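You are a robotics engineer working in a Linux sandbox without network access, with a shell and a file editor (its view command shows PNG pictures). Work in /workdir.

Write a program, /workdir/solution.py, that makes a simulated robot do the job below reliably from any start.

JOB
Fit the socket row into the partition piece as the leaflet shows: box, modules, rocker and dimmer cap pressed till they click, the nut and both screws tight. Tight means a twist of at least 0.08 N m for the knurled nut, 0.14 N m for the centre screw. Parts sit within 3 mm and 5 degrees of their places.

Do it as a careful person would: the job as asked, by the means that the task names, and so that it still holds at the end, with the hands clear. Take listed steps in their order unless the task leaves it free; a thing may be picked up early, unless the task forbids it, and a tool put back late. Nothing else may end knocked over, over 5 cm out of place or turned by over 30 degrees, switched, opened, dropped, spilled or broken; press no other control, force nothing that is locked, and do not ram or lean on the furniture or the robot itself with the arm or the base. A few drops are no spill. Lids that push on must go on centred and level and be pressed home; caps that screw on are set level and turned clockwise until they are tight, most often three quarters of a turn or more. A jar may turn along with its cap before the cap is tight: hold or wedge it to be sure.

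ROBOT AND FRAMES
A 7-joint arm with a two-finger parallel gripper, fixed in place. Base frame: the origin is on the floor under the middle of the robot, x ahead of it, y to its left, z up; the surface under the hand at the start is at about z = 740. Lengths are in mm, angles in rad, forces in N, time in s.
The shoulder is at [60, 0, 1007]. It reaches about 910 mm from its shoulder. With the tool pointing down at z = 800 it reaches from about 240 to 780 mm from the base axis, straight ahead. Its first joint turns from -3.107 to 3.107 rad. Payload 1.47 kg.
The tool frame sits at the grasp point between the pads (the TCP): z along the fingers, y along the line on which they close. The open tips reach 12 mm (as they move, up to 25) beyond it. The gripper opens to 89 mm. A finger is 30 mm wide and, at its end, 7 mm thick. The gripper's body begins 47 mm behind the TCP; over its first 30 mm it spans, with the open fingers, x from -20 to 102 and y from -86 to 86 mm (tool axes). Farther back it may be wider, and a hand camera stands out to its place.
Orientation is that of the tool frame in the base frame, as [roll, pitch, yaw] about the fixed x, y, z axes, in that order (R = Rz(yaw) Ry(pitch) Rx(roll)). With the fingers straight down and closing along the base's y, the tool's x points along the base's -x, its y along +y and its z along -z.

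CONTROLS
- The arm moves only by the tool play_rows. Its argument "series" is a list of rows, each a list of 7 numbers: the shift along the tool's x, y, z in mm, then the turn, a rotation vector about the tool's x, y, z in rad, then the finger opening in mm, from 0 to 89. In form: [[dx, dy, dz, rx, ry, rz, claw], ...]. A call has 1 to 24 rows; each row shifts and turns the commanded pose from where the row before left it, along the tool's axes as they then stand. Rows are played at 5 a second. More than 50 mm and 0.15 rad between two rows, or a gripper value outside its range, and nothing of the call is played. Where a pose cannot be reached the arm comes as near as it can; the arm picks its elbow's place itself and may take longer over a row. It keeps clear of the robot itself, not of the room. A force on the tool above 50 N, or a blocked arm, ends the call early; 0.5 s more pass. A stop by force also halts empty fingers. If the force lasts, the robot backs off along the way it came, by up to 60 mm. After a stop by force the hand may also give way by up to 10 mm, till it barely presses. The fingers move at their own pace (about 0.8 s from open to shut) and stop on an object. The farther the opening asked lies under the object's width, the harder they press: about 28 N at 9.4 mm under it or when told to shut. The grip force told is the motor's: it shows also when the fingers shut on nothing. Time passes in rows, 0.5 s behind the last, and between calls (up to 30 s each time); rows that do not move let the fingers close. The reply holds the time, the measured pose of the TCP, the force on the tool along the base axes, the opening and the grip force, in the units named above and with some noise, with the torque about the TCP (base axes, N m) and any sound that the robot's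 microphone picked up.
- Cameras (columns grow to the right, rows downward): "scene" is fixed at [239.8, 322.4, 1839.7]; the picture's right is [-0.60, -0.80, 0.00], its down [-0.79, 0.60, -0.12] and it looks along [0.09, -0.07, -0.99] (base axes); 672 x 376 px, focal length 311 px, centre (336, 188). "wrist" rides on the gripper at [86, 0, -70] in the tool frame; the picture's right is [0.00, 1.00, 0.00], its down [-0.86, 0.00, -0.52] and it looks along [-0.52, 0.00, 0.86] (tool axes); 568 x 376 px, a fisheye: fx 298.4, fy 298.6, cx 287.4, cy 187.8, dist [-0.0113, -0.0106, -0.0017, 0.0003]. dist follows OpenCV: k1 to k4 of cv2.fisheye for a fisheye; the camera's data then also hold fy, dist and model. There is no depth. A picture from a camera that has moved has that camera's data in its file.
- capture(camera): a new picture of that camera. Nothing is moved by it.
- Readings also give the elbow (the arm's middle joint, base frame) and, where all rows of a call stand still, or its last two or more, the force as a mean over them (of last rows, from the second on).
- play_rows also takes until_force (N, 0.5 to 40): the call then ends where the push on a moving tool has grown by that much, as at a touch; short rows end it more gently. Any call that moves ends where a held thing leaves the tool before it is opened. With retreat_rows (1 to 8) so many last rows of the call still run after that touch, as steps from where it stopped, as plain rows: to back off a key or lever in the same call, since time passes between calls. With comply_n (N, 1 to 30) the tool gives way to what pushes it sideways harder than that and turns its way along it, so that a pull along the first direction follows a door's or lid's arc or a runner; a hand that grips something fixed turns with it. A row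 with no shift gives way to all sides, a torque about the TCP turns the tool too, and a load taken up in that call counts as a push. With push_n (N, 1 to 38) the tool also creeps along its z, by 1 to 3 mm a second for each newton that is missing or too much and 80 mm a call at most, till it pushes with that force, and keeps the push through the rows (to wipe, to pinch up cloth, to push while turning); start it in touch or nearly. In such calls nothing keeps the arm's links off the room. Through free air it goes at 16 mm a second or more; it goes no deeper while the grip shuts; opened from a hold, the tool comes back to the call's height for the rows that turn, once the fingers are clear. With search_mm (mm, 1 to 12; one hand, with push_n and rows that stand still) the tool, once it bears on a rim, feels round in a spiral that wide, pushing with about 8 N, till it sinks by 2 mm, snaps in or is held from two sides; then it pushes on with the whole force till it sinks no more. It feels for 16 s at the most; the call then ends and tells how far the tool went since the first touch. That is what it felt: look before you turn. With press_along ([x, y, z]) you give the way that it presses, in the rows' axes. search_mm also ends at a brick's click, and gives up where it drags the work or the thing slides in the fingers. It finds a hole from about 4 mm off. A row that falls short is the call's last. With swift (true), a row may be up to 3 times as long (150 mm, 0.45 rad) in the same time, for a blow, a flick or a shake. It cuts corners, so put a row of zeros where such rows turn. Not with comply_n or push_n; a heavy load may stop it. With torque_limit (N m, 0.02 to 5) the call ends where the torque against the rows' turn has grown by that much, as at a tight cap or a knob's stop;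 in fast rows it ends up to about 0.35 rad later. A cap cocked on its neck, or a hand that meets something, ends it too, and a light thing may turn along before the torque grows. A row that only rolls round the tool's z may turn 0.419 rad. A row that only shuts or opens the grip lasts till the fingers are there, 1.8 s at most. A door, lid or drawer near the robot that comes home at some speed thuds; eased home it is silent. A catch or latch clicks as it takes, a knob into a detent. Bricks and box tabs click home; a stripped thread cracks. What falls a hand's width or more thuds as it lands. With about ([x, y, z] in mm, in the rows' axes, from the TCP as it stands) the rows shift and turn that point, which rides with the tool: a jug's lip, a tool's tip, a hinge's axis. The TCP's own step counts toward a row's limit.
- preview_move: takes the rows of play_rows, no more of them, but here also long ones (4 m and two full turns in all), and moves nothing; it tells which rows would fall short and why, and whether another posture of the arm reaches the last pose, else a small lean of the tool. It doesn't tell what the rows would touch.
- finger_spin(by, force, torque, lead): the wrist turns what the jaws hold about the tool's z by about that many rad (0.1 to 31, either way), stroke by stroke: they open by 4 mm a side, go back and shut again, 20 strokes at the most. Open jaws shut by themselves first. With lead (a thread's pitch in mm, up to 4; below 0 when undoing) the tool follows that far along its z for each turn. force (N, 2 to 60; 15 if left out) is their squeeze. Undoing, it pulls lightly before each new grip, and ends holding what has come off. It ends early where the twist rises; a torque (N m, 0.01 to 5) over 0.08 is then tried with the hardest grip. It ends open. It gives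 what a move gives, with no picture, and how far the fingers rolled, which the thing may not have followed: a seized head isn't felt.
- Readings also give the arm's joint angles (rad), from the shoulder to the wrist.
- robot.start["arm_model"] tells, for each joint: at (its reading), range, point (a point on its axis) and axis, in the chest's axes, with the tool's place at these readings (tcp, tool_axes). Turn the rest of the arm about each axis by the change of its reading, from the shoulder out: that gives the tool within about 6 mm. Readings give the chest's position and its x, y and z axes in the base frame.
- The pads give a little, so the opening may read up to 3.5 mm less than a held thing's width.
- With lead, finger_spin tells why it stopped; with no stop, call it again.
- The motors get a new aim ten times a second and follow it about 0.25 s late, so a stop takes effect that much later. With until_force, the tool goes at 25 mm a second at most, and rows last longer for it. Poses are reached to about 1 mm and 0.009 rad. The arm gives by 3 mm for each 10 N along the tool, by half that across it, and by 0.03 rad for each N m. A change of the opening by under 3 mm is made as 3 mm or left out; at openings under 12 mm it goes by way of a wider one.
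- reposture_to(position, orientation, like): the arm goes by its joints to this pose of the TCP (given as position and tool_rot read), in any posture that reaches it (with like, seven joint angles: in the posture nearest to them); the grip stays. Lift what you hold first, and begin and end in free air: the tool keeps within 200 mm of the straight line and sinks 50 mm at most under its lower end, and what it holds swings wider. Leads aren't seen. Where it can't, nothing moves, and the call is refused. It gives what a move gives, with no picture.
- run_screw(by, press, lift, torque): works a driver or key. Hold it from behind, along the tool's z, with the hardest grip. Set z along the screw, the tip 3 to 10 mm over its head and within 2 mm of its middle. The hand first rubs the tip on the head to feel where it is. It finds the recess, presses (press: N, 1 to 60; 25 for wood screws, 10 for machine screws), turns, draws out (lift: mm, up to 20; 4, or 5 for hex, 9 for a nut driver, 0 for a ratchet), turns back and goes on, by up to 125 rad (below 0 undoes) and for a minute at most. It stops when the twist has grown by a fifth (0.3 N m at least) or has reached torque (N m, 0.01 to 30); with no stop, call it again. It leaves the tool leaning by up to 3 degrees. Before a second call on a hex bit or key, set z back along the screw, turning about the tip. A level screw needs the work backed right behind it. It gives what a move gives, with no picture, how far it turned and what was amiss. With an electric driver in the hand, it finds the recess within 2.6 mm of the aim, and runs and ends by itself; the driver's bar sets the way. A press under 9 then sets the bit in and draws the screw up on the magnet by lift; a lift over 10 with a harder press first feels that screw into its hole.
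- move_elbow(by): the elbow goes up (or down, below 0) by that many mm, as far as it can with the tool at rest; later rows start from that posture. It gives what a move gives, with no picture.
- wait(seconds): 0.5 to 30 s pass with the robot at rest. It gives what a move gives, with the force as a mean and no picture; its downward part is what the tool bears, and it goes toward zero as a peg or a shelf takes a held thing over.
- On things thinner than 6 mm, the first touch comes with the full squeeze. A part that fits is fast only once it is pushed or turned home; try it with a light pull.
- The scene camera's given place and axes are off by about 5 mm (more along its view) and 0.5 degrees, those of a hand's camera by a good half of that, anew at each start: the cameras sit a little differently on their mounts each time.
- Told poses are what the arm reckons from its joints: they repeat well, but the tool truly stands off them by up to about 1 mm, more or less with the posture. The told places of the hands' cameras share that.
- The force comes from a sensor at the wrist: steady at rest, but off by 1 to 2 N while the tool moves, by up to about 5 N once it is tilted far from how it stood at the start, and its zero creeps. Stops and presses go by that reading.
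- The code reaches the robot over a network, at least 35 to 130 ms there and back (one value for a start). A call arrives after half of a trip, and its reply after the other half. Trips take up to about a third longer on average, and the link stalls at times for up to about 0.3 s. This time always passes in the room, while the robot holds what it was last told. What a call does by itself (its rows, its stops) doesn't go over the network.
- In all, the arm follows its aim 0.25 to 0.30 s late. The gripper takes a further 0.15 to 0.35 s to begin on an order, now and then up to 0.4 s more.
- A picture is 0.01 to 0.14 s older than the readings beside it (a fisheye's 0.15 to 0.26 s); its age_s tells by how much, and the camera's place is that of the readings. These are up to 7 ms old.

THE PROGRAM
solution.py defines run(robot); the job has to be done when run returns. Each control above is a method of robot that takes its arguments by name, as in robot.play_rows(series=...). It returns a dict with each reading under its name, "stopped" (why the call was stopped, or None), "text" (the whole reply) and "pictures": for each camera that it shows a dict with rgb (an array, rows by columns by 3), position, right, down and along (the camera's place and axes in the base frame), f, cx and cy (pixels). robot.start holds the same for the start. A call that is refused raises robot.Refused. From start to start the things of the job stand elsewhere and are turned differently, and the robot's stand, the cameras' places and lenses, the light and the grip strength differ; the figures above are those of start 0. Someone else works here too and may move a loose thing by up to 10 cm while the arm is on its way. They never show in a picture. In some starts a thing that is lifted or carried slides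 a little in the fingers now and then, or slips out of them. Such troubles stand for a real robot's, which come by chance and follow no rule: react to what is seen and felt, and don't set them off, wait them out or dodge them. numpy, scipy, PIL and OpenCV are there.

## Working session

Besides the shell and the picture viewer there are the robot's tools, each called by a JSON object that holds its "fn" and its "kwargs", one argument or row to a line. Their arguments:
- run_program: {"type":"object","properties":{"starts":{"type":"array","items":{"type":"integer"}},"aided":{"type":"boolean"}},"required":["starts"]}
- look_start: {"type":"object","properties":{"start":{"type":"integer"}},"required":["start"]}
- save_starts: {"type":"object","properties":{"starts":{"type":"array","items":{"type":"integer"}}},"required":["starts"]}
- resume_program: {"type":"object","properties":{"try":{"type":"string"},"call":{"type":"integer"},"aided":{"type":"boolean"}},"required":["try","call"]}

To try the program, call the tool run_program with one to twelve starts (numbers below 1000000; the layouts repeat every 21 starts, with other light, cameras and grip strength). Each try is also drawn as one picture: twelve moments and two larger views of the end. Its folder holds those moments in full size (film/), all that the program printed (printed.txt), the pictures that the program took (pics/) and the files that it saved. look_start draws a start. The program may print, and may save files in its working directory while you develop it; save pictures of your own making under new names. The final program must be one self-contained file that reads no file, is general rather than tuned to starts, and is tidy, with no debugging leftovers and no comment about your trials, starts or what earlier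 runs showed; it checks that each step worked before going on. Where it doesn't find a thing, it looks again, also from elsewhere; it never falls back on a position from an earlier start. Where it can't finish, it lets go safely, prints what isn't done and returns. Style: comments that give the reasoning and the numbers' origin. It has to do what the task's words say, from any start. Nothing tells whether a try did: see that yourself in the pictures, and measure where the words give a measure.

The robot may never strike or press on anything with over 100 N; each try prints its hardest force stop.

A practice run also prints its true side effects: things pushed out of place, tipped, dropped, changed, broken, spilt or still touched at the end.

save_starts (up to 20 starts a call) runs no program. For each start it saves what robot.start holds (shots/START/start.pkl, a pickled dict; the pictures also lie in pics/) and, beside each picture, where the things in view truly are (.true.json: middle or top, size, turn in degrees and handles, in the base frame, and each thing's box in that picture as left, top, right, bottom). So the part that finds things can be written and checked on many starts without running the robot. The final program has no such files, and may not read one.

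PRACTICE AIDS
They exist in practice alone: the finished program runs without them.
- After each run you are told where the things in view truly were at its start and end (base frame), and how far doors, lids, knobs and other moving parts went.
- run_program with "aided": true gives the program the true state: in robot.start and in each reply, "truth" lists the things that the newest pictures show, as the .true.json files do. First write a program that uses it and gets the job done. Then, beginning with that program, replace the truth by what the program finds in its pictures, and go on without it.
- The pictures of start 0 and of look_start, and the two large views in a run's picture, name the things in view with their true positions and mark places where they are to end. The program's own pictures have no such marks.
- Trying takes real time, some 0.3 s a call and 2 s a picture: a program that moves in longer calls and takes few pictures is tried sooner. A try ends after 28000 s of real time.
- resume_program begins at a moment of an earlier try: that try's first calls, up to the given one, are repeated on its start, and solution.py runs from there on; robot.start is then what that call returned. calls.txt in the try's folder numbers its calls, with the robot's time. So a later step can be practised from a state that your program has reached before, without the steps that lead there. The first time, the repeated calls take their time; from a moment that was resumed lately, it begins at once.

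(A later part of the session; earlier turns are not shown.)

```bash
cd /workdir && cat src/f_hand.py src/g_take.py
```

```text
# ---------------------------------------------------------------- planning grips

class Grip:
    """A way to hold a part: the tool in the part's frame, and the width between the pads. Pads that
    come with a skew need more room, span, until they have turned the part square. The hand comes and
    goes along out. fits: the part can be fitted so. cost counts against a grip that serves less well."""

    def __init__(self, tool, width, span, cost, out=UP, skew=0., fits=False):
        self.tool, self.width, self.span, self.cost = tool, width, span, cost
        self.out, self.skew, self.fits = out, skew, fits

    def backed(self, by):
        return pose(by * self.out) @ self.tool


def from_above(headings, width, low, fits=True, x=0., tilt=0., skew=0., span=None, cost=0.):
    """Grips on an upright part, by the camera's heading in its frame and by how high over its foot
    the fingertips end. A lean about the closing line keeps the pads flat on the part and brings
    the wrist nearer; then the pads' low corner is set on the middle."""
    span, grips = span or width / np.cos(skew * DEG) + 30 * np.tan(abs(skew * DEG)), []
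    for heading, lean, slide in product(headings, (0, 12, 24, 36, 48, -12, -24), (0, 8, -8)):
        angle, plain = (tilt + lean) * DEG, fits and not (lean or slide or skew)
        ends = pose((slide + 22 * np.sin(angle), 0, low + 15 * abs(np.sin(angle))), (0, -angle, 0))
        tool = flat(x, 0, 0, (heading + skew) * DEG) @ ends @ DOWN @ pose((0, 0, -tip(width)))
        extra = 10 * (not plain) + 10 * abs(lean * DEG) + abs(slide) / 4 + 20 * (span / width - 1)
        grips.append(Grip(tool, width, span, cost + extra, skew=skew * DEG, fits=plain))
    return grips


# Headings: the fingers close across the row, along it, on any side, or all round.
ACROSS, ALONG, SIDES, ROUND = (0, 180), (90, 270), (0, 90, 180, 270), range(0, 360, 15)


def square(width, low, across_fits=True, cost=0.):
    return [grip for headings, skew in product((ACROSS, ALONG), (0, -15, 15, -30, 30))
            for grip in from_above(headings, width, low, headings == ALONG or across_fits, skew=skew, cost=cost)]


# The more of a part is between the pads the better it holds, so flat parts are gripped down
# to the bench. A cover that lies on the frame leaves room only for a higher grip.
DEEP = 0.4
HIGH_GRIP = {"socket cover": 7, "data cover": 7, "rocker": 7, "dimmer cover": 3}
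MODULES = [name for name in SHAPES if "module" in name]
GRIPS = {
    # The box hangs level from its middle divider; outside it the fingers would meet the board.
    "box": from_above(ALONG, 2, 20),
    # A module's block offers the pads only 5 mm, so it is rather carried by its plate. Across
    # the row the fingers would land on the box's pins when they hold the block.
    **dict.fromkeys(MODULES, from_above(ACROSS, 70, 13) + square(BLOCK, PLATE + 1.5, False, 12)),
    "frame": from_above(ACROSS, 81, 0.8) + from_above(ALONG, 24, DEEP, False),
    **{name: square(COVER, DEEP) + square(COVER, low, cost=12) for name, low in HIGH_GRIP.items()},
    "nut": from_above(ROUND, 21, DEEP), "cap": from_above(ROUND, 36, 4),
    # The head goes in the pads' corner, so that the shank stands clear of the fingers' side.
    # The tilt keeps the box on the hand's back off the frame when the screw is stood up.
    "screw": from_above([0], HEAD, 0, x=13.5, tilt=-5)
    + [grip for heading in ROUND for grip in from_above([heading], HEAD, 1, False, -3, span=HEAD + 8 * abs(np.sin(heading * DEG)))],
    # The driver often stands too far out for an upright hand. From the side the camera also sees its pad.
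    "driver": [grip for tilt in (-30, -35, -40) for grip in from_above(ALONG, 42, 172, tilt=tilt)]}
GRIPS["dimmer module"] = GRIPS["dimmer module"] + from_above(SIDES, BUSH, BLOCK_TOP + 1.5, False, cost=5)


def faces(headings, width, length, low, high, span=None):
    """Pairs of opposite faces: the frame between them with its y across, their distance, and their size."""
    return [(flat(0, 0, (low + high) / 2, heading * DEG), width, span or width, length, high - low) for heading in headings]


# By these a part can be pinched however it lies.
FACES = {
    "box": faces(ALONG, 2, 60, 3, RIM - 3) + faces(ACROSS, 67, 60, 0, RIM, 73)
    + [(pose((0, 0, RIM / 2), (side * np.pi / 2, 0, 0)), RIM, RIM, 40, 73) for side in (-1, 1)],
    "frame": faces(ALONG, 24, 46, 0, LEDGE) + faces(ACROSS, 81, 60, 0, FRAME_TOP),
    **dict.fromkeys(MODULES, faces(SIDES, 70, 70, PLATE - 1.5, PLATE) + faces(SIDES, BLOCK, BLOCK, PLATE, PLATE + 6)
                    + faces(ACROSS, 38, 38, 0, PLATE - 4) + faces(ALONG, 38, 38, 0, PLATE - 4, BLOCK)),
    **{name: faces(SIDES, COVER, COVER, 0, SHAPES[name].height) for name in HIGH_GRIP},
    "nut": faces(ROUND, 21, 2, 0, 9), "cap": faces(ROUND, 36, 2, 0, 20), "screw": [], "driver": faces(SIDES, 42, 30, 140, 200)}


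def rests(shape):
    """The ways to put a part on the bench, each with its roll from upright in degrees. Let go with
    a small roll it falls upright; else it lands on a side from which the next grip rights it."""
    headings = ROUND if shape.round else SIDES if shape.length == shape.width else ACROSS
    turned = [(0, np.eye(4))] + [(roll, pose(turn=(roll * DEG, 0, 0)) @ flat(0, 0, 0, heading * DEG))
                                 for roll, heading in product((20, 35, 50, 65, 80, 90, 100, 120, 150, 180), headings)]
    return np.array([roll for roll, _ in turned]), np.array([raised(T, -lowest(T @ shape.solids)) for _, T in turned])


def possible(rest, tool, width):
    """Which of these rests leave the hand over the bench. Leaning by more than 63 degrees it would bring the wrist down on it."""
    T = rest @ tool
    solids = T[:, None] @ hand(width)
    return ((solids[..., 2, 3] - np.abs(solids[..., 2, :3]).sum(-1)).min(1) > -1) & (T[:, 2, 2] < -0.45)


def pinches(name, at):
    """Grips from every side on a part that lies so, given over the bench. They cost the more, the
    farther from upright the part would have to be put down, and the less of it the pads cover."""
    rolls, rest = rests(shape_of(name))
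    for (frame, width, span, length, height), lean in product(FACES[kind_of(name)], range(0, 360, 10)):
        axes = frame @ pose(turn=(0, lean * DEG, 0)) @ DOWN
        steep = -(at @ axes)[2, 2]
        if steep < 0.45:
            continue
        face = apply(frame, np.mgrid[-1:1:21j, 0:1, -1:1:9j].reshape(3, -1).T * (length / 2, 0, height / 2))
        for slide in (0, 8, -8, 16, -16):
            middle = axes @ pose((slide, 0, -tip(width)))
            deepest = min(16, (lowest(at @ middle @ hand(width)) - 0.5) / steep)
            for depth in deepest - np.r_[0:17:2, 22, 30]:
                tool = middle @ pose((0, 0, depth))
                # A pad is 28 mm wide and long, and begins 3 mm from the fingertip.
                x, _, z = apply(inv(tool), face).T
                within = 14 - np.maximum(np.abs(x), np.abs(z - tip(width) + 17))
                if within.max() > 2:
                    roll = rolls[possible(rest, tool, width)].min(initial=200)
                    lever = norm(face[within > 0].mean(0) - frame[:3, 3])
                    yield Grip(tool, width, span, 20 + roll / 3 + 20 / within.max() + lever / 4 + 3 * (1 - steep), -tool[:3, 2])


HOVER = 90.       # the tool looks from this far over a grip; the fingertips then clear the partition
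NEAR = 40.        # and from this far it comes straight at the part


class Planner(Bench):
    """Finds ways to get at a part. It moves nothing."""

    def reachable(self, T, *rises):
        q = self.chain.solve(T)
        return q is not None and all(self.chain.solve(raised(T, rise), q) is not None for rise in rises)

    def elbow_room(self, T, solids):
        """Whether the arm reaches a pose, can rise from it, and touches nothing there."""
        if not self.reachable(T, HOVER):
            return False
        links = self.links(self.chain.solve(T))
        return min(clearance(links, solids), lowest(links) - self.level) > 0

    def play_left(self, T, opening, width, solids, out=UP):
        """The least gap round the hand while it comes at a grip and shuts."""
        moving = np.concatenate([T @ pose((0, 0, tip(width) - tip(opening))) @ fingers(opening), T @ hand_body(opening)])
        way = [0 * out, 8 * out, 20 * out, NEAR * out, NEAR * out + 25 * UP]
        return clearance(np.concatenate([pose(back) @ moving for back in way]), solids, 6.)

    def in_opening(self, name):
        shaft = self.at["partition"] @ block(SLOT[0], SLOT[1], 0, BOARD)[None]
        return clearance(self.at[name] @ shape_of(name).solids, shaft) < 0

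    def grips(self, name, at):
        """The grips with room for the hand on a part that lies so, the cheapest first, each with its opening."""
        solids, own = self.solids(name), at @ shape_of(name).solids
        grips = GRIPS[kind_of(name)] if upright(at) else []
        if not self.stands(at):
            grips = grips + list(pinches(name, raised(at, -self.level)))
        options = [(grip.cost, order, grip, None) for order, grip in enumerate(grips)]
        heapq.heapify(options)
        while options:
            cost, order, grip, opening = heapq.heappop(options)
            if opening:
                yield grip, opening
                continue
            T, out = at @ grip.tool, at[:3, :3] @ grip.out
            if lowest(T @ hand(grip.width)) < self.level - 1 or clearance(T @ fingers(grip.width), solids, 1.) < 0.5:
                continue
            # The play is shared between the part's side of the fingers and the other.
            gap, opening = max((min(self.play_left(T, opening, grip.width, solids, out), (opening - grip.span) / 2 - 1.5,
                                    6 if grip.out is UP else self.play_left(T, opening, grip.width, own, out) - 1.5), opening)
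                               for opening in {min(89, grip.span + 2 * margin) for margin in (8, 5, 3)})
            if gap > 0.5 and self.elbow_room(T, solids) and self.reachable(at @ grip.backed(NEAR), HOVER - NEAR):
                heapq.heappush(options, (cost + 4 / gap + 0.1 * abs(self.chain.solve(T)[6]), order, grip, opening))

    def way_out(self, name, grip):
        """The tool's poses that take a part up to over the board, or None. A part that reaches
        under the board is first slid clear; one in the opening is turned square to it."""
        W, T, solids, tool = self.at["partition"], raised(self.at[name], 2), self.solids(name), grip.tool
        moving = np.concatenate([shape_of(name).solids, tool @ hand(grip.width)])
        board, (x, y) = W @ SHAPES["partition"].solids, (inv(W) @ T)[:2, 3]
        turn = wrap(yaw_of(inv(W) @ T), np.pi / 2) * (not shape_of(name).round and name not in SCREWS)
        centred = [W @ flat(to, 0, 0, -turn) @ pose((-x, -y, 0)) @ inv(W) @ T
                   for to in (np.clip(x, -80, 80), x) if self.in_opening(name)]
        aside = [W @ pose((far * np.cos(a), far * np.sin(a), 0)) @ inv(W) @ T
                 for far in (4, 8, 14, 22, 35, 50, 70) for a in np.arange(8) * np.pi / 4]
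        least = min(1, clearance(T @ moving, solids)) - 0.1

        def slides(ends):
            for end in ends:
                way = [between(T, end, share) for share in np.linspace(0, 1, 2 + int(norm((end - T)[:3, 3]) / 4))]
                if clearance(np.concatenate([P @ moving for P in way]), solids) > least and self.reachable(end @ tool, HOVER):
                    yield way

        # A part that leans on the board has no gap to it to begin with, and one that hangs
        # in the opening is guided by it as far as the hand gives.
        give = 3 if lowest(T @ shape_of(name).solids) > self.level + 7 else 0.3
        for wanted in (2.5, 0.3, min(0.3, clearance(T @ moving, board) - give)):
            for way in slides([T, *centred, *aside]):
                if clearance(np.concatenate([raised(way[-1], rise) @ moving for rise in range(0, 64, 8)]), board) > wanted:
                    return [P @ tool for P in way]
        for way in slides(centred):
            way += self.thread(way[-1], moving, solids)
            if way[-1][2, 3] > self.level + BOARD and self.reachable(way[-1] @ tool, 20):
                return [P @ tool for P in way]
        return None

    def thread(self, T, moving, solids):
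        """A module's plate is wider than the opening, so it has to come out tipped about the
        row. Of the ways over a lattice of rise, side step and tip, the widest is taken."""
        axis = self.at["partition"] @ pose((0, 0, PLATE))
        queue, seen = [(-2., 0, 0, (0, 0, 0), [])], {(0, 0, 0)}
        while queue:
            tightness, _, _, here, way = heapq.heappop(queue)
            if here[0] * 3 > BOARD + 25:
                return way
            for step in ((1, 0, 0), (0, 1, 0), (0, -1, 0), (0, 0, 1), (0, 0, -1)):
                rise, side, tipped = there = tuple(np.add(here, step))
                if there not in seen and abs(side) <= 6 and abs(tipped) <= 10:
                    seen.add(there)
                    P = axis @ pose((0, 1.5 * side, 3 * rise), (5 * tipped * DEG, 0, 0)) @ inv(axis) @ T
                    gap = min(clearance(P @ moving, solids, 2.), lowest(P @ moving) - self.level + 1)
                    if gap > 0.3:
                        heapq.heappush(queue, (max(tightness, -gap), -rise, len(way), there, way + [P]))
        return []

    def plan_grip(self, name, failed=()):
        """The cheapest grip from which the part can be taken out and its opening, or None.
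        Grips like those that have failed are tried last."""
        def tried(plan):
            return sum(norm(turn_of(inv(tool) @ plan[0].tool)) < 0.3 and norm((tool - plan[0].tool)[:3, 3]) < 3 for tool in failed) > 1

        plans = sorted(islice(self.grips(name, self.at[name]), 12), key=tried)
        return next((plan for plan in plans if self.way_out(name, plan[0])), None)

    def plan_rake(self, name):
        """Where shut fingers come down behind a part that has no room round it, and by what
        they push it to where it has. They lean over the part so as to reach under the board;
        where even so they cannot get behind it, they come down on top and drag it."""
        T, solids = self.at[name], self.solids(name)
        own = T @ shape_of(name).solids
        least = min(1, clearance(own, solids)) - 0.1
        strokes = []
        for length, heading in product((45, 70, 100), range(0, 360, 30)):
            ahead = flat(*own[:, :2, 3].mean(0), self.level, yaw_of(self.at["partition"]) + heading * DEG)
            push = length * ahead[:3, 0]
            if clearance(np.concatenate([pose(push * share) @ own for share in np.linspace(0, 1, 6)]), solids) > least \
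                    and self.on_bench(pose(push) @ T) and next(self.grips(name, pose(0.8 * push) @ T), None):
                strokes.append((ahead, push))
        for short, aside, (ahead, push) in product((0, 4, 8, 12, 16), (0, 6, -6, 11, -11), strokes):
            tool = self.behind(own, solids, ahead @ pose((0, aside, 0)), push, short)
            if tool is not None:
                return tool, push
        raise Trouble(f"there is no room to grip the {name}")

    def behind(self, own, solids, ahead, push, short):
        """The pose of shut fingers, so far short of a part's back, that leaves the most room for a push."""
        best, widest, shut = None, 1., hand(0)
        for lean, side in product((0, 12, 24, 30, 35, 40), (90, -90)):
            tool = ahead @ pose(turn=(0, lean * DEG, 0)) @ flat(0, 0, 0, side * DEG) @ DOWN @ pose((0, 0, -tip(0)))
            tool = raised(tool, self.level + 1.5 - lowest(tool @ shut))
            while clearance(tool @ shut, own, 3.) < 2:
                tool = pose(-ahead[:3, 0]) @ tool
            tool = pose(short * ahead[:3, 0]) @ tool
            stroke = [tool @ pose((0, 0, -back)) for back in range(0, 120, 10)] + [pose(push * share) @ tool for share in (0.5, 1)]
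            gap = clearance(np.concatenate([P @ shut for P in stroke]), solids, 4.)
            if gap > widest and all(self.reachable(P) for P in (tool, *stroke[-3:])):
                best, widest = tool, gap
        return best

    def free_spot(self, taken=None):
        """A pose for the held part, as near upright as the grip allows, where it is easy to grip
        again and away from a spot that is taken; or None."""
        name, solids, shape, width = self.held, self.solids(), shape_of(self.held), self.arm.width
        places = [self.at["partition"] @ pose((x, y, 0)) for x in range(-360, 361, 20) for y in range(-170, 171, 20)
                  if abs(x) > 170 or abs(y) > 75]
        places = [place for place in places if taken is None or norm((place - taken)[:2, 3]) > 70]
        places = sorted(filter(self.on_bench, places), key=lambda place: abs(self.chain.polar(place)[0] - 420))
        sites = [place @ flat(0, 0, 0, yaw * DEG) for place, yaw in product(places, range(0, 360, 45))]
        tool, (rolls, rest) = inv(self.in_hand), rests(shape)
        good = possible(rest, tool, self.gripped) | (rolls == 0) * self.grip.fits
        for roll in np.unique(rolls[good]):
            # Of rests with the same roll the one is taken where the hand stands steepest.
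            lying = min(rest[good & (rolls == roll)], key=lambda T: (T @ tool)[2, 2])
            fallen = flat(0, 0, 0, yaw_of(lying))
            ground = np.concatenate([lying @ shape.solids, fallen @ shape.solids])
            gaps = np.digitize([clearance(site @ ground, solids, 26.) for site in sites], (6, 14, 25))
            for index in np.argsort(-gaps, kind="stable")[:np.count_nonzero(gaps)]:
                at = sites[index] @ lying
                if self.play_left(at @ tool, width + 16, width, solids, at[:3, :3] @ self.grip.out) > 5 \
                        and self.elbow_room(at @ tool, solids) and abs(self.chain.solve(at @ tool)[6]) < 2.5 \
                        and self.easy_to_fit(name, sites[index] @ fallen, solids):
                    return at
        return None

    def easy_to_fit(self, name, at, solids):
        return any(self.play_left(at @ grip.tool, min(89, grip.width + 16), grip.width, solids) > 5 and self.reachable(at @ grip.tool, HOVER)
                   for grip in GRIPS[kind_of(name)] if grip.fits)


# ---------------------------------------------------------------- taking and putting

class Hand(Planner):

    def take(self, name):
        """Pick a part up. Gives whether it can be fitted from this grip."""
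        arm, failed = self.arm, []
        if self.held:
            self.set_down()
        for _ in range(12):
            self.account_for(name)
            plan = self.plan_grip(name, failed)
            if plan is None:
                self.rake(name)
                continue
            grip, opening = plan
            say('grip', name, 'heading', yaw_of(grip.tool) / DEG, 'lean', lean_of(self.at[name] @ grip.tool) / DEG, 'opening', opening, 'tool', grip.tool[:3, 3], grip.width, grip.fits, 'cost', grip.cost)
            hover = raised(self.at[name] @ grip.backed(NEAR), HOVER - NEAR)
            planned = self.at[name] @ grip.tool
            arm.grip(89)
            self.travel(hover)
            view = self.snap()
            if not self.shows(view, name):
                view = self.look(self.at[name][:3, 3], 215) or view
                self.travel(hover)
            if not self.check_round(name, view):
                continue
            T, way = self.at[name] @ grip.tool, self.way_out(name, grip)
            if not way or norm((T - planned)[:2, 3]) > 4 or norm(turn_of(inv(T) @ planned)) > 0.06 + 0.1 * (name in SCREWS):
                continue
            if not self.grasp(name, grip, opening):
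                failed.append(grip.tool)
                arm.line(self.at[name] @ grip.backed(NEAR), step=15)
                arm.line(hover)
                if not self.stands(self.at[name]):
                    self.lose(name)
                continue
            if len(way) > 2 and arm.play(way, until_force=12):
                raise Trouble(f"the {name} is caught")
            arm.lift(max(35, T[2, 3] + HOVER - arm.aim[2, 3]), step=25)
            if norm(turn_of(inv(arm.aim) @ T)) > 0.2:
                arm.line(pose(arm.aim[:3, 3], turn_of(T)))
            return self.still_held(self.snap()) and grip.fits
        raise Trouble(f"the {name} could not be picked up")

    def grasp(self, name, grip, opening):
        """Come at a part and shut the fingers. Gives whether they hold it."""
        arm, at, T = self.arm, self.at[name], self.at[name] @ grip.tool
        arm.grip(opening)
        arm.line(raised(at @ grip.backed(NEAR), HOVER - NEAR - 15))
        # Fingers that are to end on the bench beside a screw feel for it, which also tells its height.
        feel = name in SCREWS
        if grip.out is UP or not arm.line(at @ grip.backed(NEAR), step=6, until_force=6):
            arm.line(raised(T, 4 * feel), step=6, until_force=6)
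        if feel and arm.pose[2, 3] < T[2, 3] + 5.5:
            arm.line(raised(T, -1.8), step=2, still=1)
            T = raised(T, np.clip(arm.pose[2, 3] - T[2, 3], -2, 2))
        if arm.pose[2, 3] > T[2, 3] + (1.5 if grip.out is UP else 3):
            return False
        arm.grip(0)
        # The pads give, so the opening reads up to 3.5 mm less than the width.
        if not max(0.5, grip.width - 4.5) < arm.width < grip.span + 2.5:
            say('bad width', arm.width)
            arm.grip(opening)
            return False
        # The pads centre and square the part; along them it stays as it lay.
        off = inv(arm.pose) @ T
        self.in_hand = pose(off[:3, 3] * (1, 0, 1), turn_of(off) * (0, 1, 0)) @ inv(grip.tool) @ flat(0, 0, 0, grip.skew)
        self.held, self.grip, self.gripped = name, grip, arm.width
        if name == "driver" and self.stands(at):
            # The block is loose, so the driver goes back to where it has just stood.
            stood = arm.pose @ self.in_hand
            self.at["tool block"] = flat(*stood[:2, 3], self.level, yaw_of(stood))
        del self.at[name]
        return True

    def rake(self, name):
        arm, (T, push) = self.arm, self.plan_rake(name)
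        say('rake', name, push, lean_of(T) / DEG)
        back = pose((0, 0, -110))
        self.travel(T @ back)
        arm.grip(0)
        landed = arm.line(T @ pose((0, 0, -20)), step=5, until_force=4) or arm.line(T, step=2, until_force=3)
        if arm.aim[2, 3] - T[2, 3] < shape_of(name).height + 2:
            arm.lift(-2 * bool(landed))
            arm.shift(push, step=3, until_force=10)
            self.at[name] = pose((arm.aim - T)[:3, 3] * (1, 1, 0)) @ self.at[name]
        arm.line(arm.aim @ back, step=15)
        self.lose(name)

    def still_held(self, view):
        """Measure how the part sits in the fingers."""
        if self.empty():
            raise Trouble(f"the {self.held} slipped out of the fingers")
        if self.held in SCREWS:
            return True
        shape, pads = shape_of(self.held), view.tool @ pose((0, 0, 18))
        fit = Fit(shape, view.tool @ self.in_hand, [view], GRIPPED, 4., about=pads)
        # It may have slid down, or have been pushed along the pads just before they shut; box
        # and frame may have been caught by their next crosspiece.
        shifts = [pose((0, 0, slid)) for slid in (2, 6, 10, 14)] + [pose((along, 0, 0)) for along in (-8, 8, -16, 16)]
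        guesses = [(shift @ self.in_hand, 0) for shift in shifts]
        guesses += [(self.in_hand @ pose((x, 0, 0)), 0.9) for x in (-PITCH, PITCH) if self.held in ("box", "frame")]
        for guess, least in guesses:
            if not fit.good(0.85):
                other = Fit(shape, view.tool @ guess, [view], SLID, 6., about=pads)
                fit = other if other.share > max(least, fit.share + 0.08) else fit
        if fit.good(0.5):
            self.in_hand = inv(view.tool) @ fit.pose
            say('in hand', self.in_hand[:3, 3], turn_of(self.in_hand @ DOWN) / DEG)
        # A part that hangs far from how it was to be gripped is no longer fitted from this grip.
        off = self.in_hand @ self.grip.tool
        return fit.good(0.5) and abs(off[0, 3]) < 9 and lean_of(off) < (20 if self.held == "driver" else 8) * DEG

    def empty(self):
        """A screw that was gripped askew may turn in the fingers and get thinner."""
        return self.arm.slipped or self.arm.width < (3 if self.held in SCREWS else max(0.5, self.gripped - 12))

    def recover(self):
        """After a trouble: get clear, and get the hand free without dropping anything."""
        arm = self.arm
        arm.resync()
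        if self.held and self.empty():
            arm.grip(0)
            if arm.width > 1:
                # The part still hangs by some narrower bit of it, so it is lowered till it rests.
                arm.lift(self.level + tip(0) - arm.pose[2, 3], step=5, until_force=3)
            name = self.held
            self.let_go()
            self.lose(name)
        arm.slipped = False
        arm.lift(np.clip(self.level + 200 - arm.pose[2, 3], 0, 80), step=15)
        if self.held:
            self.set_down()

    def let_go(self, margin=5.):
        self.at[self.held], self.held = self.arm.pose @ self.in_hand, None
        self.arm.grip(max(self.arm.width + 3 + 2 * margin, 16))

    def set_down(self):
        """Put the held part on a free spot. If it lands too high, something may lie there; if it
        does so on a second spot too, it hangs otherwise than was thought."""
        name, arm = self.held, self.arm
        if name == "driver":
            return self.put_driver_back()
        spot = self.free_spot()
        if spot is None:
            raise Trouble(f"there is no free place for the {name}")
        even = self.touch_down(spot)
        other = None if even else self.free_spot(spot)
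        if other is not None:
            arm.lift(HOVER)
            spot, even = other, self.touch_down(other)
        self.let_go(5 if self.grip.out is UP else 8)
        self.withdraw(spot)
        self.at[name] = flat(*self.at[name][:2, 3], self.level, yaw_of(self.at[name]))
        if not (even and self.stands(spot)):
            self.lose(name)

    def touch_down(self, spot):
        """Lower the held part onto a spot. Gives whether it lands at the right height."""
        arm = self.arm
        self.travel(raised(spot @ inv(self.in_hand), HOVER))
        self.still_held(self.snap())
        T = spot @ inv(self.in_hand)
        if not arm.line(raised(T, 12), step=5, until_force=4):
            arm.line(raised(T, -4), step=2, until_force=3)
        say('set down', arm.pose[2, 3] - T[2, 3], 'roll', np.arccos(spot[2, 2]) / DEG, 'lean', lean_of(T) / DEG)
        return arm.pose[2, 3] < T[2, 3] + 6

    def withdraw(self, at):
        """Take the open hand from a part that has been put down so."""
        self.arm.shift(NEAR * at[:3, :3] @ self.grip.out, step=20 if self.grip.out is UP else 8)
        self.arm.lift(HOVER - NEAR)

    def put_driver_back(self):
        """Turned as it stood, if the arm reaches that from this grip."""
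        arm, solids = self.arm, self.solids()
        homes = [self.at["tool block"] @ flat(0, 0, 0, turn * DEG) for turn in (0, 180, 90, -90, 45, -45, 135, -135)]
        home = next((home for home in homes if self.elbow_room(home @ inv(self.in_hand), solids)
                     and self.play_left(home @ inv(self.in_hand), 60, 42, solids) > 0), homes[0])
        self.travel(raised(home @ inv(self.in_hand), HOVER))
        self.still_held(self.snap())
        T = home @ inv(self.in_hand)
        for aside in [(0, 0)] + [(r * np.cos(a), r * np.sin(a)) for r in (3, 6) for a in np.arange(2 * r) * np.pi / r]:
            aim = pose((*aside, 0)) @ T
            arm.line(raised(aim, 72), until_force=4)
            arm.line(raised(aim, -3), step=4, until_force=4)
            say('driver down', arm.pose[2, 3] - T[2, 3])
            if arm.pose[2, 3] - T[2, 3] < 10:
                self.let_go(8)
                self.at["driver"] = home
                self.withdraw(home)
                return
            arm.line(raised(aim, 72), step=10)
        raise Trouble("the driver does not go into its block")

    def fetch(self, name):
        """Get a part into the hand the way it is fitted, by way of a free spot if need be. One
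        that lies upside down takes two moves to be righted."""
        for _ in range(6):
            if self.take(name):
                return
            self.set_down()
        raise Trouble(f"the {name} cannot be gripped the way it is fitted")
```

```bash
cd /workdir && cat src/e_bench.py; cat dev/trace.py dev/aid.py
```

```text
# ---------------------------------------------------------------- the bench

SCREWS = ("first screw", "second screw")
PARTS = ("box", "frame", "dimmer module", "data module", "power module", "switch module",
         "socket cover", "data cover", "dimmer cover", "rocker", "cap", "nut")
SURE = 0.35       # in close pictures a lost part's true pose has a merit of 0.15 to 0.6, a false one seldom over 0.2
# A camera that looks straight down, the top of its picture toward a level pose's +x.
LOOKING_DOWN = flat(0, 0, 0, -np.pi / 2) @ DOWN


def kind_of(name):
    return "screw" if name in SCREWS else name


def shape_of(name):
    return SHAPES[kind_of(name)]


class Bench:
    """Knows where the things are, and moves and looks without hitting them."""

    def __init__(self, robot):
        self.robot, self.arm = robot, Arm(robot)
        self.chain = self.arm.chain
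        self.mount = np.eye(4)
        self.camera = inv(self.arm.pose) @ View(robot.start["pictures"]["wrist"]).told
        self.level = 740.                    # the task's figure, until the partition is touched
        self.at = {}                         # name: pose, of all that is known and not in the hand
        self.last = {}                       # where things were last that have to be looked for
        self.fitted, self.outline = set(), None
        self.held, self.in_hand = None, None  # the name of what is in the hand, and its pose from the tool
        self.grip, self.gripped = None, 0.   # how it was taken, and the opening then

    def solids(self, *but):
        found = [T @ shape_of(name).solids for name, T in self.at.items() if name not in but]
        return np.concatenate(found) if found else np.zeros((0, 4, 4))

    def stands(self, T):
        """Whether a pose is level on the bench."""
        return T[2, 2] > np.cos(2 * DEG) and T[2, 3] < self.level + 3

    def carried(self, T):
        return T @ self.in_hand @ shape_of(self.held).solids if self.held else np.zeros((0, 4, 4))

    def links(self, q):
        """The forearm and the wrist, which are about 100 mm thick."""
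        _, points, _ = self.chain.forward(q)
        return np.array([beam(points[3], points[4], 50), beam(points[4], points[6], 45)])

    def room(self, q, solids):
        """How far the arm, the hand and its load are from everything at these joints."""
        T = self.chain.forward(q)[0]
        moving = np.concatenate([T @ hand(self.arm.width), self.carried(T), self.links(q)])
        return min(clearance(moving, solids), lowest(moving) - self.level)

    def aloft(self, q):
        """Joints for the tool pulled in and up, over everything, with the same bearing and roll."""
        bearing = self.chain.polar(self.chain.forward(q)[0])[1]
        x, y = self.chain.shoulder[:2] + 400 * np.array([np.cos(bearing), np.sin(bearing)])
        high = self.chain.solve(flat(x, y, self.level + 380 + 130 * (self.held == "driver"), bearing) @ DOWN)
        return np.r_[high[:6], q[6]]

    def ways(self, goal):
        """The ways by the joints that leave room enough: the direct one, then ever higher ones."""
        start, solids = self.arm.joints, self.solids()
        wanted = min(25, 0.8 * self.room(start, solids), 0.8 * self.room(goal, solids))
        higher = ([self.chain.solve(raised(self.chain.forward(q)[0], rise), q) for q in (start, goal)] for rise in (40, 80, 160))
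        for stops in ([], *higher, [self.aloft(goal)], [self.aloft(start)]):
            way = [start, *(q for q in stops if q is not None), goal]
            if all(self.room(a + (b - a) * share, solids) >= wanted for a, b in zip(way, way[1:])
                   for share in np.linspace(0, 1, 3 + int(np.abs(b - a).max() / 0.1))):
                yield way[1:-1]

    def carry(self, way):
        """The robot's own moves are so fast that a part which slips is thrown. Rows of 25 mm
        follow the same way at 125 mm a second, so that it just drops."""
        poses = [self.arm.aim]
        for a, b in zip(way, way[1:]):
            for share in np.linspace(0, 1, 2 + int(np.abs(b - a).max() / 0.005))[1:]:
                T = self.chain.forward(a + (b - a) * share)[0]
                step = inv(poses[-1]) @ T
                if norm(step[:3, 3]) > 22 or norm(turn_of(step)) > 0.12 or share == 1:
                    poses.append(T)
        if self.arm.play(poses[1:]):
            raise Trouble("the arm was stopped on its way")

    def travel(self, T):
        """Go to a pose in free air."""
        arm, goal = self.arm, self.chain.solve(T)
        if goal is None:
            raise Trouble("a pose is out of reach")
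        for skip in (0, 0, 1, 3):
            stops = next(islice(self.ways(goal), skip, None), [self.aloft(arm.joints), self.aloft(goal)])
            with suppress(Refusal):
                if self.held:
                    self.carry([arm.joints, *stops, goal])
                else:
                    for q in stops:
                        arm.swing(self.chain.forward(q)[0], q)
                return arm.swing(T, goal)
            # From an odd posture the joints may find no way; rows bring the tool upright first.
            arm.lift(40)
            arm.line(self.chain.forward(self.aloft(arm.joints))[0], step=25)
        raise Trouble("the arm finds no way")

    def snap(self):
        """A wrist picture. It may be 0.26 s old and the arm 0.3 s late, so stand first. The
        camera is placed from the tool, against which its own told place wanders by a mm."""
        self.arm.play([], still=1)
        reply = self.robot.capture(camera="wrist")
        view = View(reply["pictures"]["wrist"], self.arm.pose, self.arm.width, self.camera).mounted(self.mount)
        keep(view, self.held, reply.get("truth"))
        return view

    def look(self, point, height, heading=0.):
        """A picture of a point from that far above, or None. Where the arm cannot bring the
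        camera straight over it, the camera leans."""
        frame, solids = flat(*point[:2], self.level, self.chain.polar(pose(point))[1] + heading), self.solids()
        for lean in np.array([0, 10, -10, 20, -20, 30, -30, 40, -40]) * DEG:
            T = frame @ pose((-height * np.tan(lean), 0, height), (0, -lean, 0)) @ LOOKING_DOWN @ inv(self.camera)
            q = self.chain.solve(T)
            if q is not None and self.room(q, solids) > 20:
                with suppress(Trouble):
                    self.travel(T)
                    view = self.snap()
                    return view.meter(self.at["partition"]) if "partition" in self.at else view
        return None

    def look_at(self, points, height):
        return [view for view in (self.look(point, height) for point in points) if view]

    def look_over(self, frame, xs, ys, height):
        """Pictures of a grid of points, taken to and fro."""
        return self.look_at(apply(frame, [(x, y, 0) for row, y in enumerate(ys) for x in xs[::(-1) ** row]]), height)

    def blockers(self, view, *but):
        return np.concatenate([self.solids(*but), self.carried(view.tool)])

    def shows(self, view, name):
        """Whether enough of a thing is in sight to measure it; a screw has to show whole."""
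        points = np.vstack(ScrewFit.PARTS) if name in SCREWS else shape_of(name).edges[:, :3]
        return view.sees(apply(self.at[name], points), self.solids(name)).mean() > (0.95 if name in SCREWS else 0.4)

    def refit(self, name, view, spread=LYING, reach=8.):
        """Correct a thing's place from a picture. False if it is not where it was."""
        shape, blockers = shape_of(name), self.blockers(view, name)
        fit = ScrewFit(self.at[name], view) if name in SCREWS else Fit(shape, self.at[name], [view], spread, reach, blockers)
        if fit.good():
            self.at[name] = fit.pose if name in SCREWS else squared(shape, fit, [view], blockers)
        return fit.good()

    def calibrate(self):
        """The told camera pose is off by some mm. Pictures of the partition from four rolls of
        the wrist show by how much, but for the height, which a light touch gives."""
        arm, views, centre = self.arm, [], self.at["partition"]
        bearing = self.chain.polar(centre)[1]
        for roll in (-130, -45, 45, 130):
            self.travel(flat(*centre[:2, 3], self.level + 195, bearing + roll * DEG) @ DOWN)
            views.append(self.snap().meter(centre))
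        spread = np.array([15, 15, 5, 0.003, 0.003, 0.1])
        fit = Fit(SHAPES["partition"], centre, views, spread, 14., mount=(np.eye(4), MOUNT))
        over = flat(*fit.pose[:2, 3], self.level + BOARD + tip(20), yaw_of(fit.pose)) @ flat(0, -55, 0, np.pi / 2) @ DOWN
        self.travel(raised(over, 60))
        arm.grip(20)
        arm.line(raised(over, 12), until_force=3)
        if not arm.line(raised(over, -12), step=1.5, until_force=3):
            raise Trouble("the partition was not felt where it was seen")
        self.level = arm.pose[2, 3] - tip(20) - BOARD
        arm.lift(60)
        arm.grip(89)
        spread[2] = 0.05
        fit = Fit(SHAPES["partition"], flat(*fit.pose[:2, 3], self.level, yaw_of(fit.pose)), views, spread, 6.,
                  mount=(fit.mount, MOUNT))
        if not fit.good(0.7):
            raise Trouble("the partition does not fit its pictures")
        self.mount, self.at["partition"] = fit.mount, flat(*fit.pose[:2, 3], self.level, yaw_of(fit.pose))
        say("mount", self.mount[:3, 3], turn_of(self.mount) / DEG, self.level, fit.share, turn_of(fit.pose) / DEG)
        return views

    def find_partition(self):
        """From 560 mm up the fisheye takes in all that the arm can reach in one direction."""
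        self.arm.lift(max(0, self.level + 380 - self.arm.pose[2, 3]))
        for bearing in np.array([0, 40, -40, 80, -80]) * DEG:
            frame = flat(*self.chain.shoulder[:2], self.level, bearing) @ pose((480, 0, 0))
            view = self.look(frame[:3, 3], 560)
            if view:
                survey = Survey([view], frame, (400, 620), 3.)
                view.meter(next(survey.matches(SHAPES["partition"]))[1])
                T = survey.find("partition", least=0.4)
                if T is not None:
                    # Its x runs to the right as the leaflet is read, from the robot's side.
                    away = (T[:3, 3] - self.chain.shoulder) @ T[:3, 1] > 0
                    self.at["partition"] = flat(*T[:2, 3], self.level, yaw_of(T) + np.pi * (not away))
                    return
        raise Trouble("the partition is not found")

    def spot(self, name, survey, least=0.1):
        """Search a survey for a thing, with all that is known left out of it. Gives whether it is there."""
        self.at.pop(name, None)
        survey.cover(self.solids())
        if name not in SCREWS:
            T = survey.find(name, self.solids(), least)
            if T is not None:
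                self.at[name] = T
            return T is not None
        # From afar a screw is a speck. A close look shows whether it is one, and how it lies.
        near = (T for T in survey.brass_spots() if self.chain.polar(T)[0] < 860)
        for T, _ in zip(near, range(4)):
            for heading in (0, 50 * DEG, -50 * DEG):
                view = self.look(T[:3, 3], 215, heading)
                if view and view.sees(raised(T, 3)[None, :3, 3], self.solids())[0]:
                    fit = ScrewFit(T, view)
                    if fit.good():
                        self.at[name] = fit.pose
                        return True
                    break
        return False

    def spot_driver(self, survey):
        """Search a survey for the driver as it stands in its block. If it is not there, both stay as they were known."""
        known = {name: self.at.pop(name) for name in ("driver", "tool block") if name in self.at}
        found = self.spot("tool block", survey)
        self.at.update({"driver": self.at["tool block"]} if found else known)
        return found

    def survey_bench(self, shift=0., height=400.):
        """Twelve pictures cover the bench as far as the arm reaches; from 400 mm up the fingers
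        stay over the leaflet and the driver."""
        return self.look_over(self.at["partition"] @ pose((shift, shift, 0)), (-380, -140, 100, 320), (-150, 20, 190), height)

    @property
    def whole(self):
        """The middle and the half sizes of the bench, as far as it is searched."""
        return self.at["partition"] @ pose((-20, 50, 0)), (500, 330)

    def explore(self):
        """Find the tall things first, so that the camera can then be calibrated lower down."""
        self.find_partition()
        views = []
        for shift, height in ((0, 400), (-50, 440), (50, 440)):
            views += self.survey_bench(shift, height)
            behind = Survey(views, self.at["partition"] @ pose((0, 230, 0)), (450, 150))
            if self.spot("leaflet", behind) and self.spot_driver(Survey(views, *self.whole)):
                break
        else:
            raise Trouble("the leaflet or the driver is not found")
        views += self.calibrate()
        survey = Survey([view.mounted(self.mount) for view in views], *self.whole)
        self.spot_driver(survey)
        for name in PARTS:
            self.spot(name, survey)
        for name in ("hand driver", "strip"):
            self.spot(name, survey, 0.3)
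        for name in SCREWS:
            self.spot(name, survey)
        for name in (*PARTS, *SCREWS):
            if name not in self.at:
                # It may be hidden by another part, and is looked for again when its turn comes.
                with suppress(Trouble):
                    self.find_again(name)
        self.outline = cv2.convexHull(np.float32([T[:2, 3] for T in self.at.values()]))
        for name, T in self.at.items(): R = inv(self.at['partition']) @ T; say('at', name, R[:3, 3], round(yaw_of(R) / DEG))

    def lose(self, name):
        self.last[name] = self.at.pop(name)

    def account_for(self, name):
        """Find what has been lost sight of, so that nothing unknown lies in the way."""
        for other in set(self.last) - {name}:
            with suppress(Trouble):
                self.find_again(other)
        if name not in self.at:
            self.find_again(name)

    def check_round(self, name, view):
        """Correct a thing's place from a picture, and see whether the parts round it still lie
        as they did; someone may have moved one. Gives whether all is as known."""
        for other in set(PARTS) & set(self.at) - self.fitted - {name}:
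            T, shape = self.at[other], shape_of(other)
            blockers = self.solids(other)
            if norm((T - self.at[name])[:2, 3]) < 200 and view.sees(apply(T, shape.edges[:, :3]), blockers).mean() > 0.8:
                fit = Fit(shape, T, [view], LYING, 4., blockers)
                if fit.count >= 20 and not fit.good(0.3):
                    say('moved?', other, fit.share)
                    self.lose(other)
        if not self.refit(name, view):
            self.lose(name)
        return not self.last

    def on_bench(self, T, margin=10.):
        """What lies between the things that were found at first is bench."""
        return self.outline is None or cv2.pointPolygonTest(self.outline, tuple(T[:2, 3]), True) > -margin

    def sightings(self, name, views, frame, half):
        """Look for a lost part in these pictures, then closely at the likeliest places. Gives the merit and pose found at each."""
        shape = shape_of(name)
        search = Search(shape, self.level, [(shape_of(other), T) for other, T in self.at.items()],
                        self.solids(*set(self.at) - self.fitted - {"partition"}))
        for place in islice((T for T in search.places(views, frame, half) if self.on_bench(T, 110)), 4):
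            # Pictures from three sides give the height.
            self.at[name], middle = place, shape.middle(place)
            close = self.look_at(middle + 65 * np.array([(1, 0, 0), (-0.5, 0.87, 0), (-0.5, -0.87, 0)]), middle[2] - self.level + 230)
            del self.at[name]
            fit = search.best(close + views, place)
            say('close', middle, 'merit %.2f' % fit.merit, 'share %.2f' % fit.share, shape.middle(fit.pose), 'tilt %.0f' % (np.arccos(fit.pose[2, 2]) / DEG))
            yield fit.merit, self.settled(name, fit.pose, close or views)
            if fit.merit > SURE:
                return

    def settled(self, name, T, views):
        """A part that is about upright on the bench stands on it. The nut is alike from both sides."""
        shape = shape_of(name)
        if name == "nut" and T[2, 2] < 0:
            T = T @ pose((0, 0, shape.height), (np.pi, 0, 0))
        middle = shape.middle(T)
        if T[2, 2] > np.cos(6 * DEG) and middle[2] < self.level + shape.height / 2 + 2.5 and name != "driver":
            return Fit(shape, flat(*middle[:2], self.level, yaw_of(T)), views, LYING, 3., self.solids()).pose
        return raised(T, max(0, self.level - lowest(T @ shape.solids)))

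    def areas(self, last):
        """Pictures, middle and half sizes of ever wider searches, each with the merit that ends the search."""
        if last is not None:
            frame = flat(*last[:2, 3], self.level, yaw_of(self.at["partition"]))
            yield self.look_over(frame, (-70, 70), (-70, 70), 330) + self.look_over(frame, [0], [0], 330), frame, (240, 240), 0.22
        yield self.survey_bench(30, 400), *self.whole, 0.15
        yield self.survey_bench(-40, 330), *self.whole, 0.1

    def find_again(self, name):
        """Look round where a thing was last, then over the whole bench, from new places each time."""
        self.arm.grip(89)
        found, last = [(0, None)], self.last.pop(name, None)
        # If the driver still stands somewhere, lower looks would knock it over.
        if name == "driver" and self.spot_driver(Survey(self.survey_bench(), *self.whole)):
            return
        for views, frame, half, enough in self.areas(last):
            if name in SCREWS:
                if self.spot(name, Survey(views, frame, half)):
                    return
            elif views:
                found += self.sightings(name, views, frame, half)
                merit, T = max(found, key=lambda sighting: sighting[0])
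                if merit > enough:
                    self.at[name] = T
                    return
        raise Trouble(f"the {name} is not found")
import pickle as _pk, re as _re, os as _os
np.set_printoptions(precision=2, suppress=True, linewidth=200)
_LOG = open('trace.txt', 'w') if _os.path.basename(_os.getcwd()) not in ('dev', 'workdir', 'src') else open(_os.devnull, 'w')
_N = [0]
_VIEWS = []
_DRAW = [True]
def say(*a):
    print(*a, file=_LOG, flush=True)
def _short(t):
    t=t.replace('the force on the tool changed by as much as was asked; the commanded pose now lies on the row\'s line, as far along as the tool got','FORCE')
    return _re.sub(r'mean force: \[.*?\]','',t)[:400]
def trace(arm, control, arguments):
    _N[0] += 1
    r = arm.reply
    extra = [l for l in r['text'].split('\n') if not _re.match(r'(time_s|position|tool_rot|contact_force|moment|width|grasp_force|joint|elbow|chest)', l)]
    opt = {k: v for k, v in arguments.items() if k not in ('series','position','like','orientation')}
    say('  #%d' % _N[0], control if control != 'play_rows' else 'rows%d' % len(arguments['series']), opt or '', 't', r['time_s'], r['position'], 'F', r['contact_force'], 'w', r['width'], r['grasp_force'], 'j3 %.2f' % r['joint angles'][2], _short(' | '.join(extra)))
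_FITS = [0]
def trace_fit(fit, shape, views, seen):
    if not _DRAW[0] or len(views) > 1 or __import__("sys")._getframe(2).f_code.co_name in ("check_round","squared"): return
    _FITS[0] += 1
    v = views[0]; shown, pixels, normal, found = seen[0]
    im = cv2.resize(v.data['rgb'][..., ::-1], None, fx=2, fy=2, interpolation=cv2.INTER_CUBIC)
    P = v.project(apply(fit.pose, shape.edges[shown, :3]))
    for q, p, n, f in zip(P, pixels, normal, found):
        ok = f > 4 and abs((q - p) @ n) < 0.8
        cv2.circle(im, tuple(int(k) for k in (q + .5) * 2), 1, (0, 255, 0) if ok else (255, 0, 255), -1)
    name = [k for k, s in SHAPES.items() if s is shape or s.tumbled is shape]
    cv2.imwrite('fit%03d_%s.jpg' % (_FITS[0], name[0].replace(' ', '_') if name else 'x'), im)
    say('   fit', _FITS[0], name, fit.pose[:3, 3], turn_of(fit.pose) / DEG, 'share %.2f n %d str %.2f' % (fit.share, fit.count, fit.strength))
def keep(view, tag, truth=None):
    _N[0] += 1
    _VIEWS.append(dict(pic=view.data, tool=view.tool, opening=getattr(view, 'opening', 0), camera=view.camera, tag=tag, call=_N[0], truth=truth))
    say('  #%d' % _N[0], 'capture', len(_VIEWS) - 1, tag)
def dump(**more):
    _pk.dump(dict(views=_VIEWS, **more), open('views.pkl', 'wb'))
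NAMES={'cavity box':'box','four-way frame':'frame','switch rocker':'rocker','knurled nut':'nut','dimmer cap':'cap','electric cross screwdriver':'driver','socket row leaflet':'leaflet','tool block':'tool block'}
def aided_world(b):
    import sys,pickle,glob
    T0={t['name']:t['centre'] for t in b.robot.start['truth']}
    def miss(i):
        L={t['name']:t['centre'] for t in pickle.load(open('/workdir/dev/truth.pkl','rb'))[i]}
        return np.median([norm(np.array(L[n])-T0[n]) for n in T0 if n in L])
    layout=min(range(20),key=miss); say('layout',layout)
    f=[x for x in glob.glob('/workdir/runs/0*_start%d/log.pkl'%layout) if x.split('/')[3][:3] in('009','010','011')][0]
    L=pickle.load(open(f,'rb')); x=pickle.load(open('/workdir/dev/part.pkl','rb'))[layout]
    b.at['partition']=flat(x[0],x[1],740,x[3]/100); S=[]
    for e in L['log']:
        for t in e['truth']:
            n=NAMES.get(t['name'],t['name'])
            if n=='centre screw':
                if not any(np.allclose(t['centre'],u['centre'],atol=3) for u in S): S.append(t)
            elif n in SHAPES:
                b.at[n]=flat(*t['centre'][:2],740,t['yaw']*DEG)
                if n=='leaflet': b.at[n]=b.at[n]@pose((0,-96,0))
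    for n in('driver','tool block'): b.at[n]=b.at['partition']@pose((-440,100,0))
    for i,t in enumerate(S): b.at['screw %d'%(i+1)]=flat(*t['centre'][:2],740,t['yaw']*DEG+np.pi)@pose((4.5,0,0))
def save(b,tag):
    d={k:v for k,v in b.__dict__.items() if k not in('robot','arm','chain','grip','rng')}
    _pk.dump((d,b.chain.__dict__,b.arm.aim,b.arm.opening,_N[0]),open('state_%s.pkl'%tag.replace(' ','_'),'wb')); say('== saved',tag,'at call',_N[0])
def restore(cls,robot,run,tag):
    import glob
    d,ch,aim,opening,n=_pk.load(open(glob.glob('/workdir/runs/%s*/state_%s.pkl'%(run,tag.replace(' ','_')))[0],'rb'))
    b=cls.__new__(cls); b.__dict__.update(d); b.robot=robot; b.chain=Chain.__new__(Chain); b.chain.__dict__.update(ch)
    a=b.arm=Arm.__new__(Arm); a.robot,a.chain,a.reply,a.heard,a.aim,a.opening,a.slipped=robot,b.chain,robot.start,'',aim,opening,False; _N[0]=n
    return b
```

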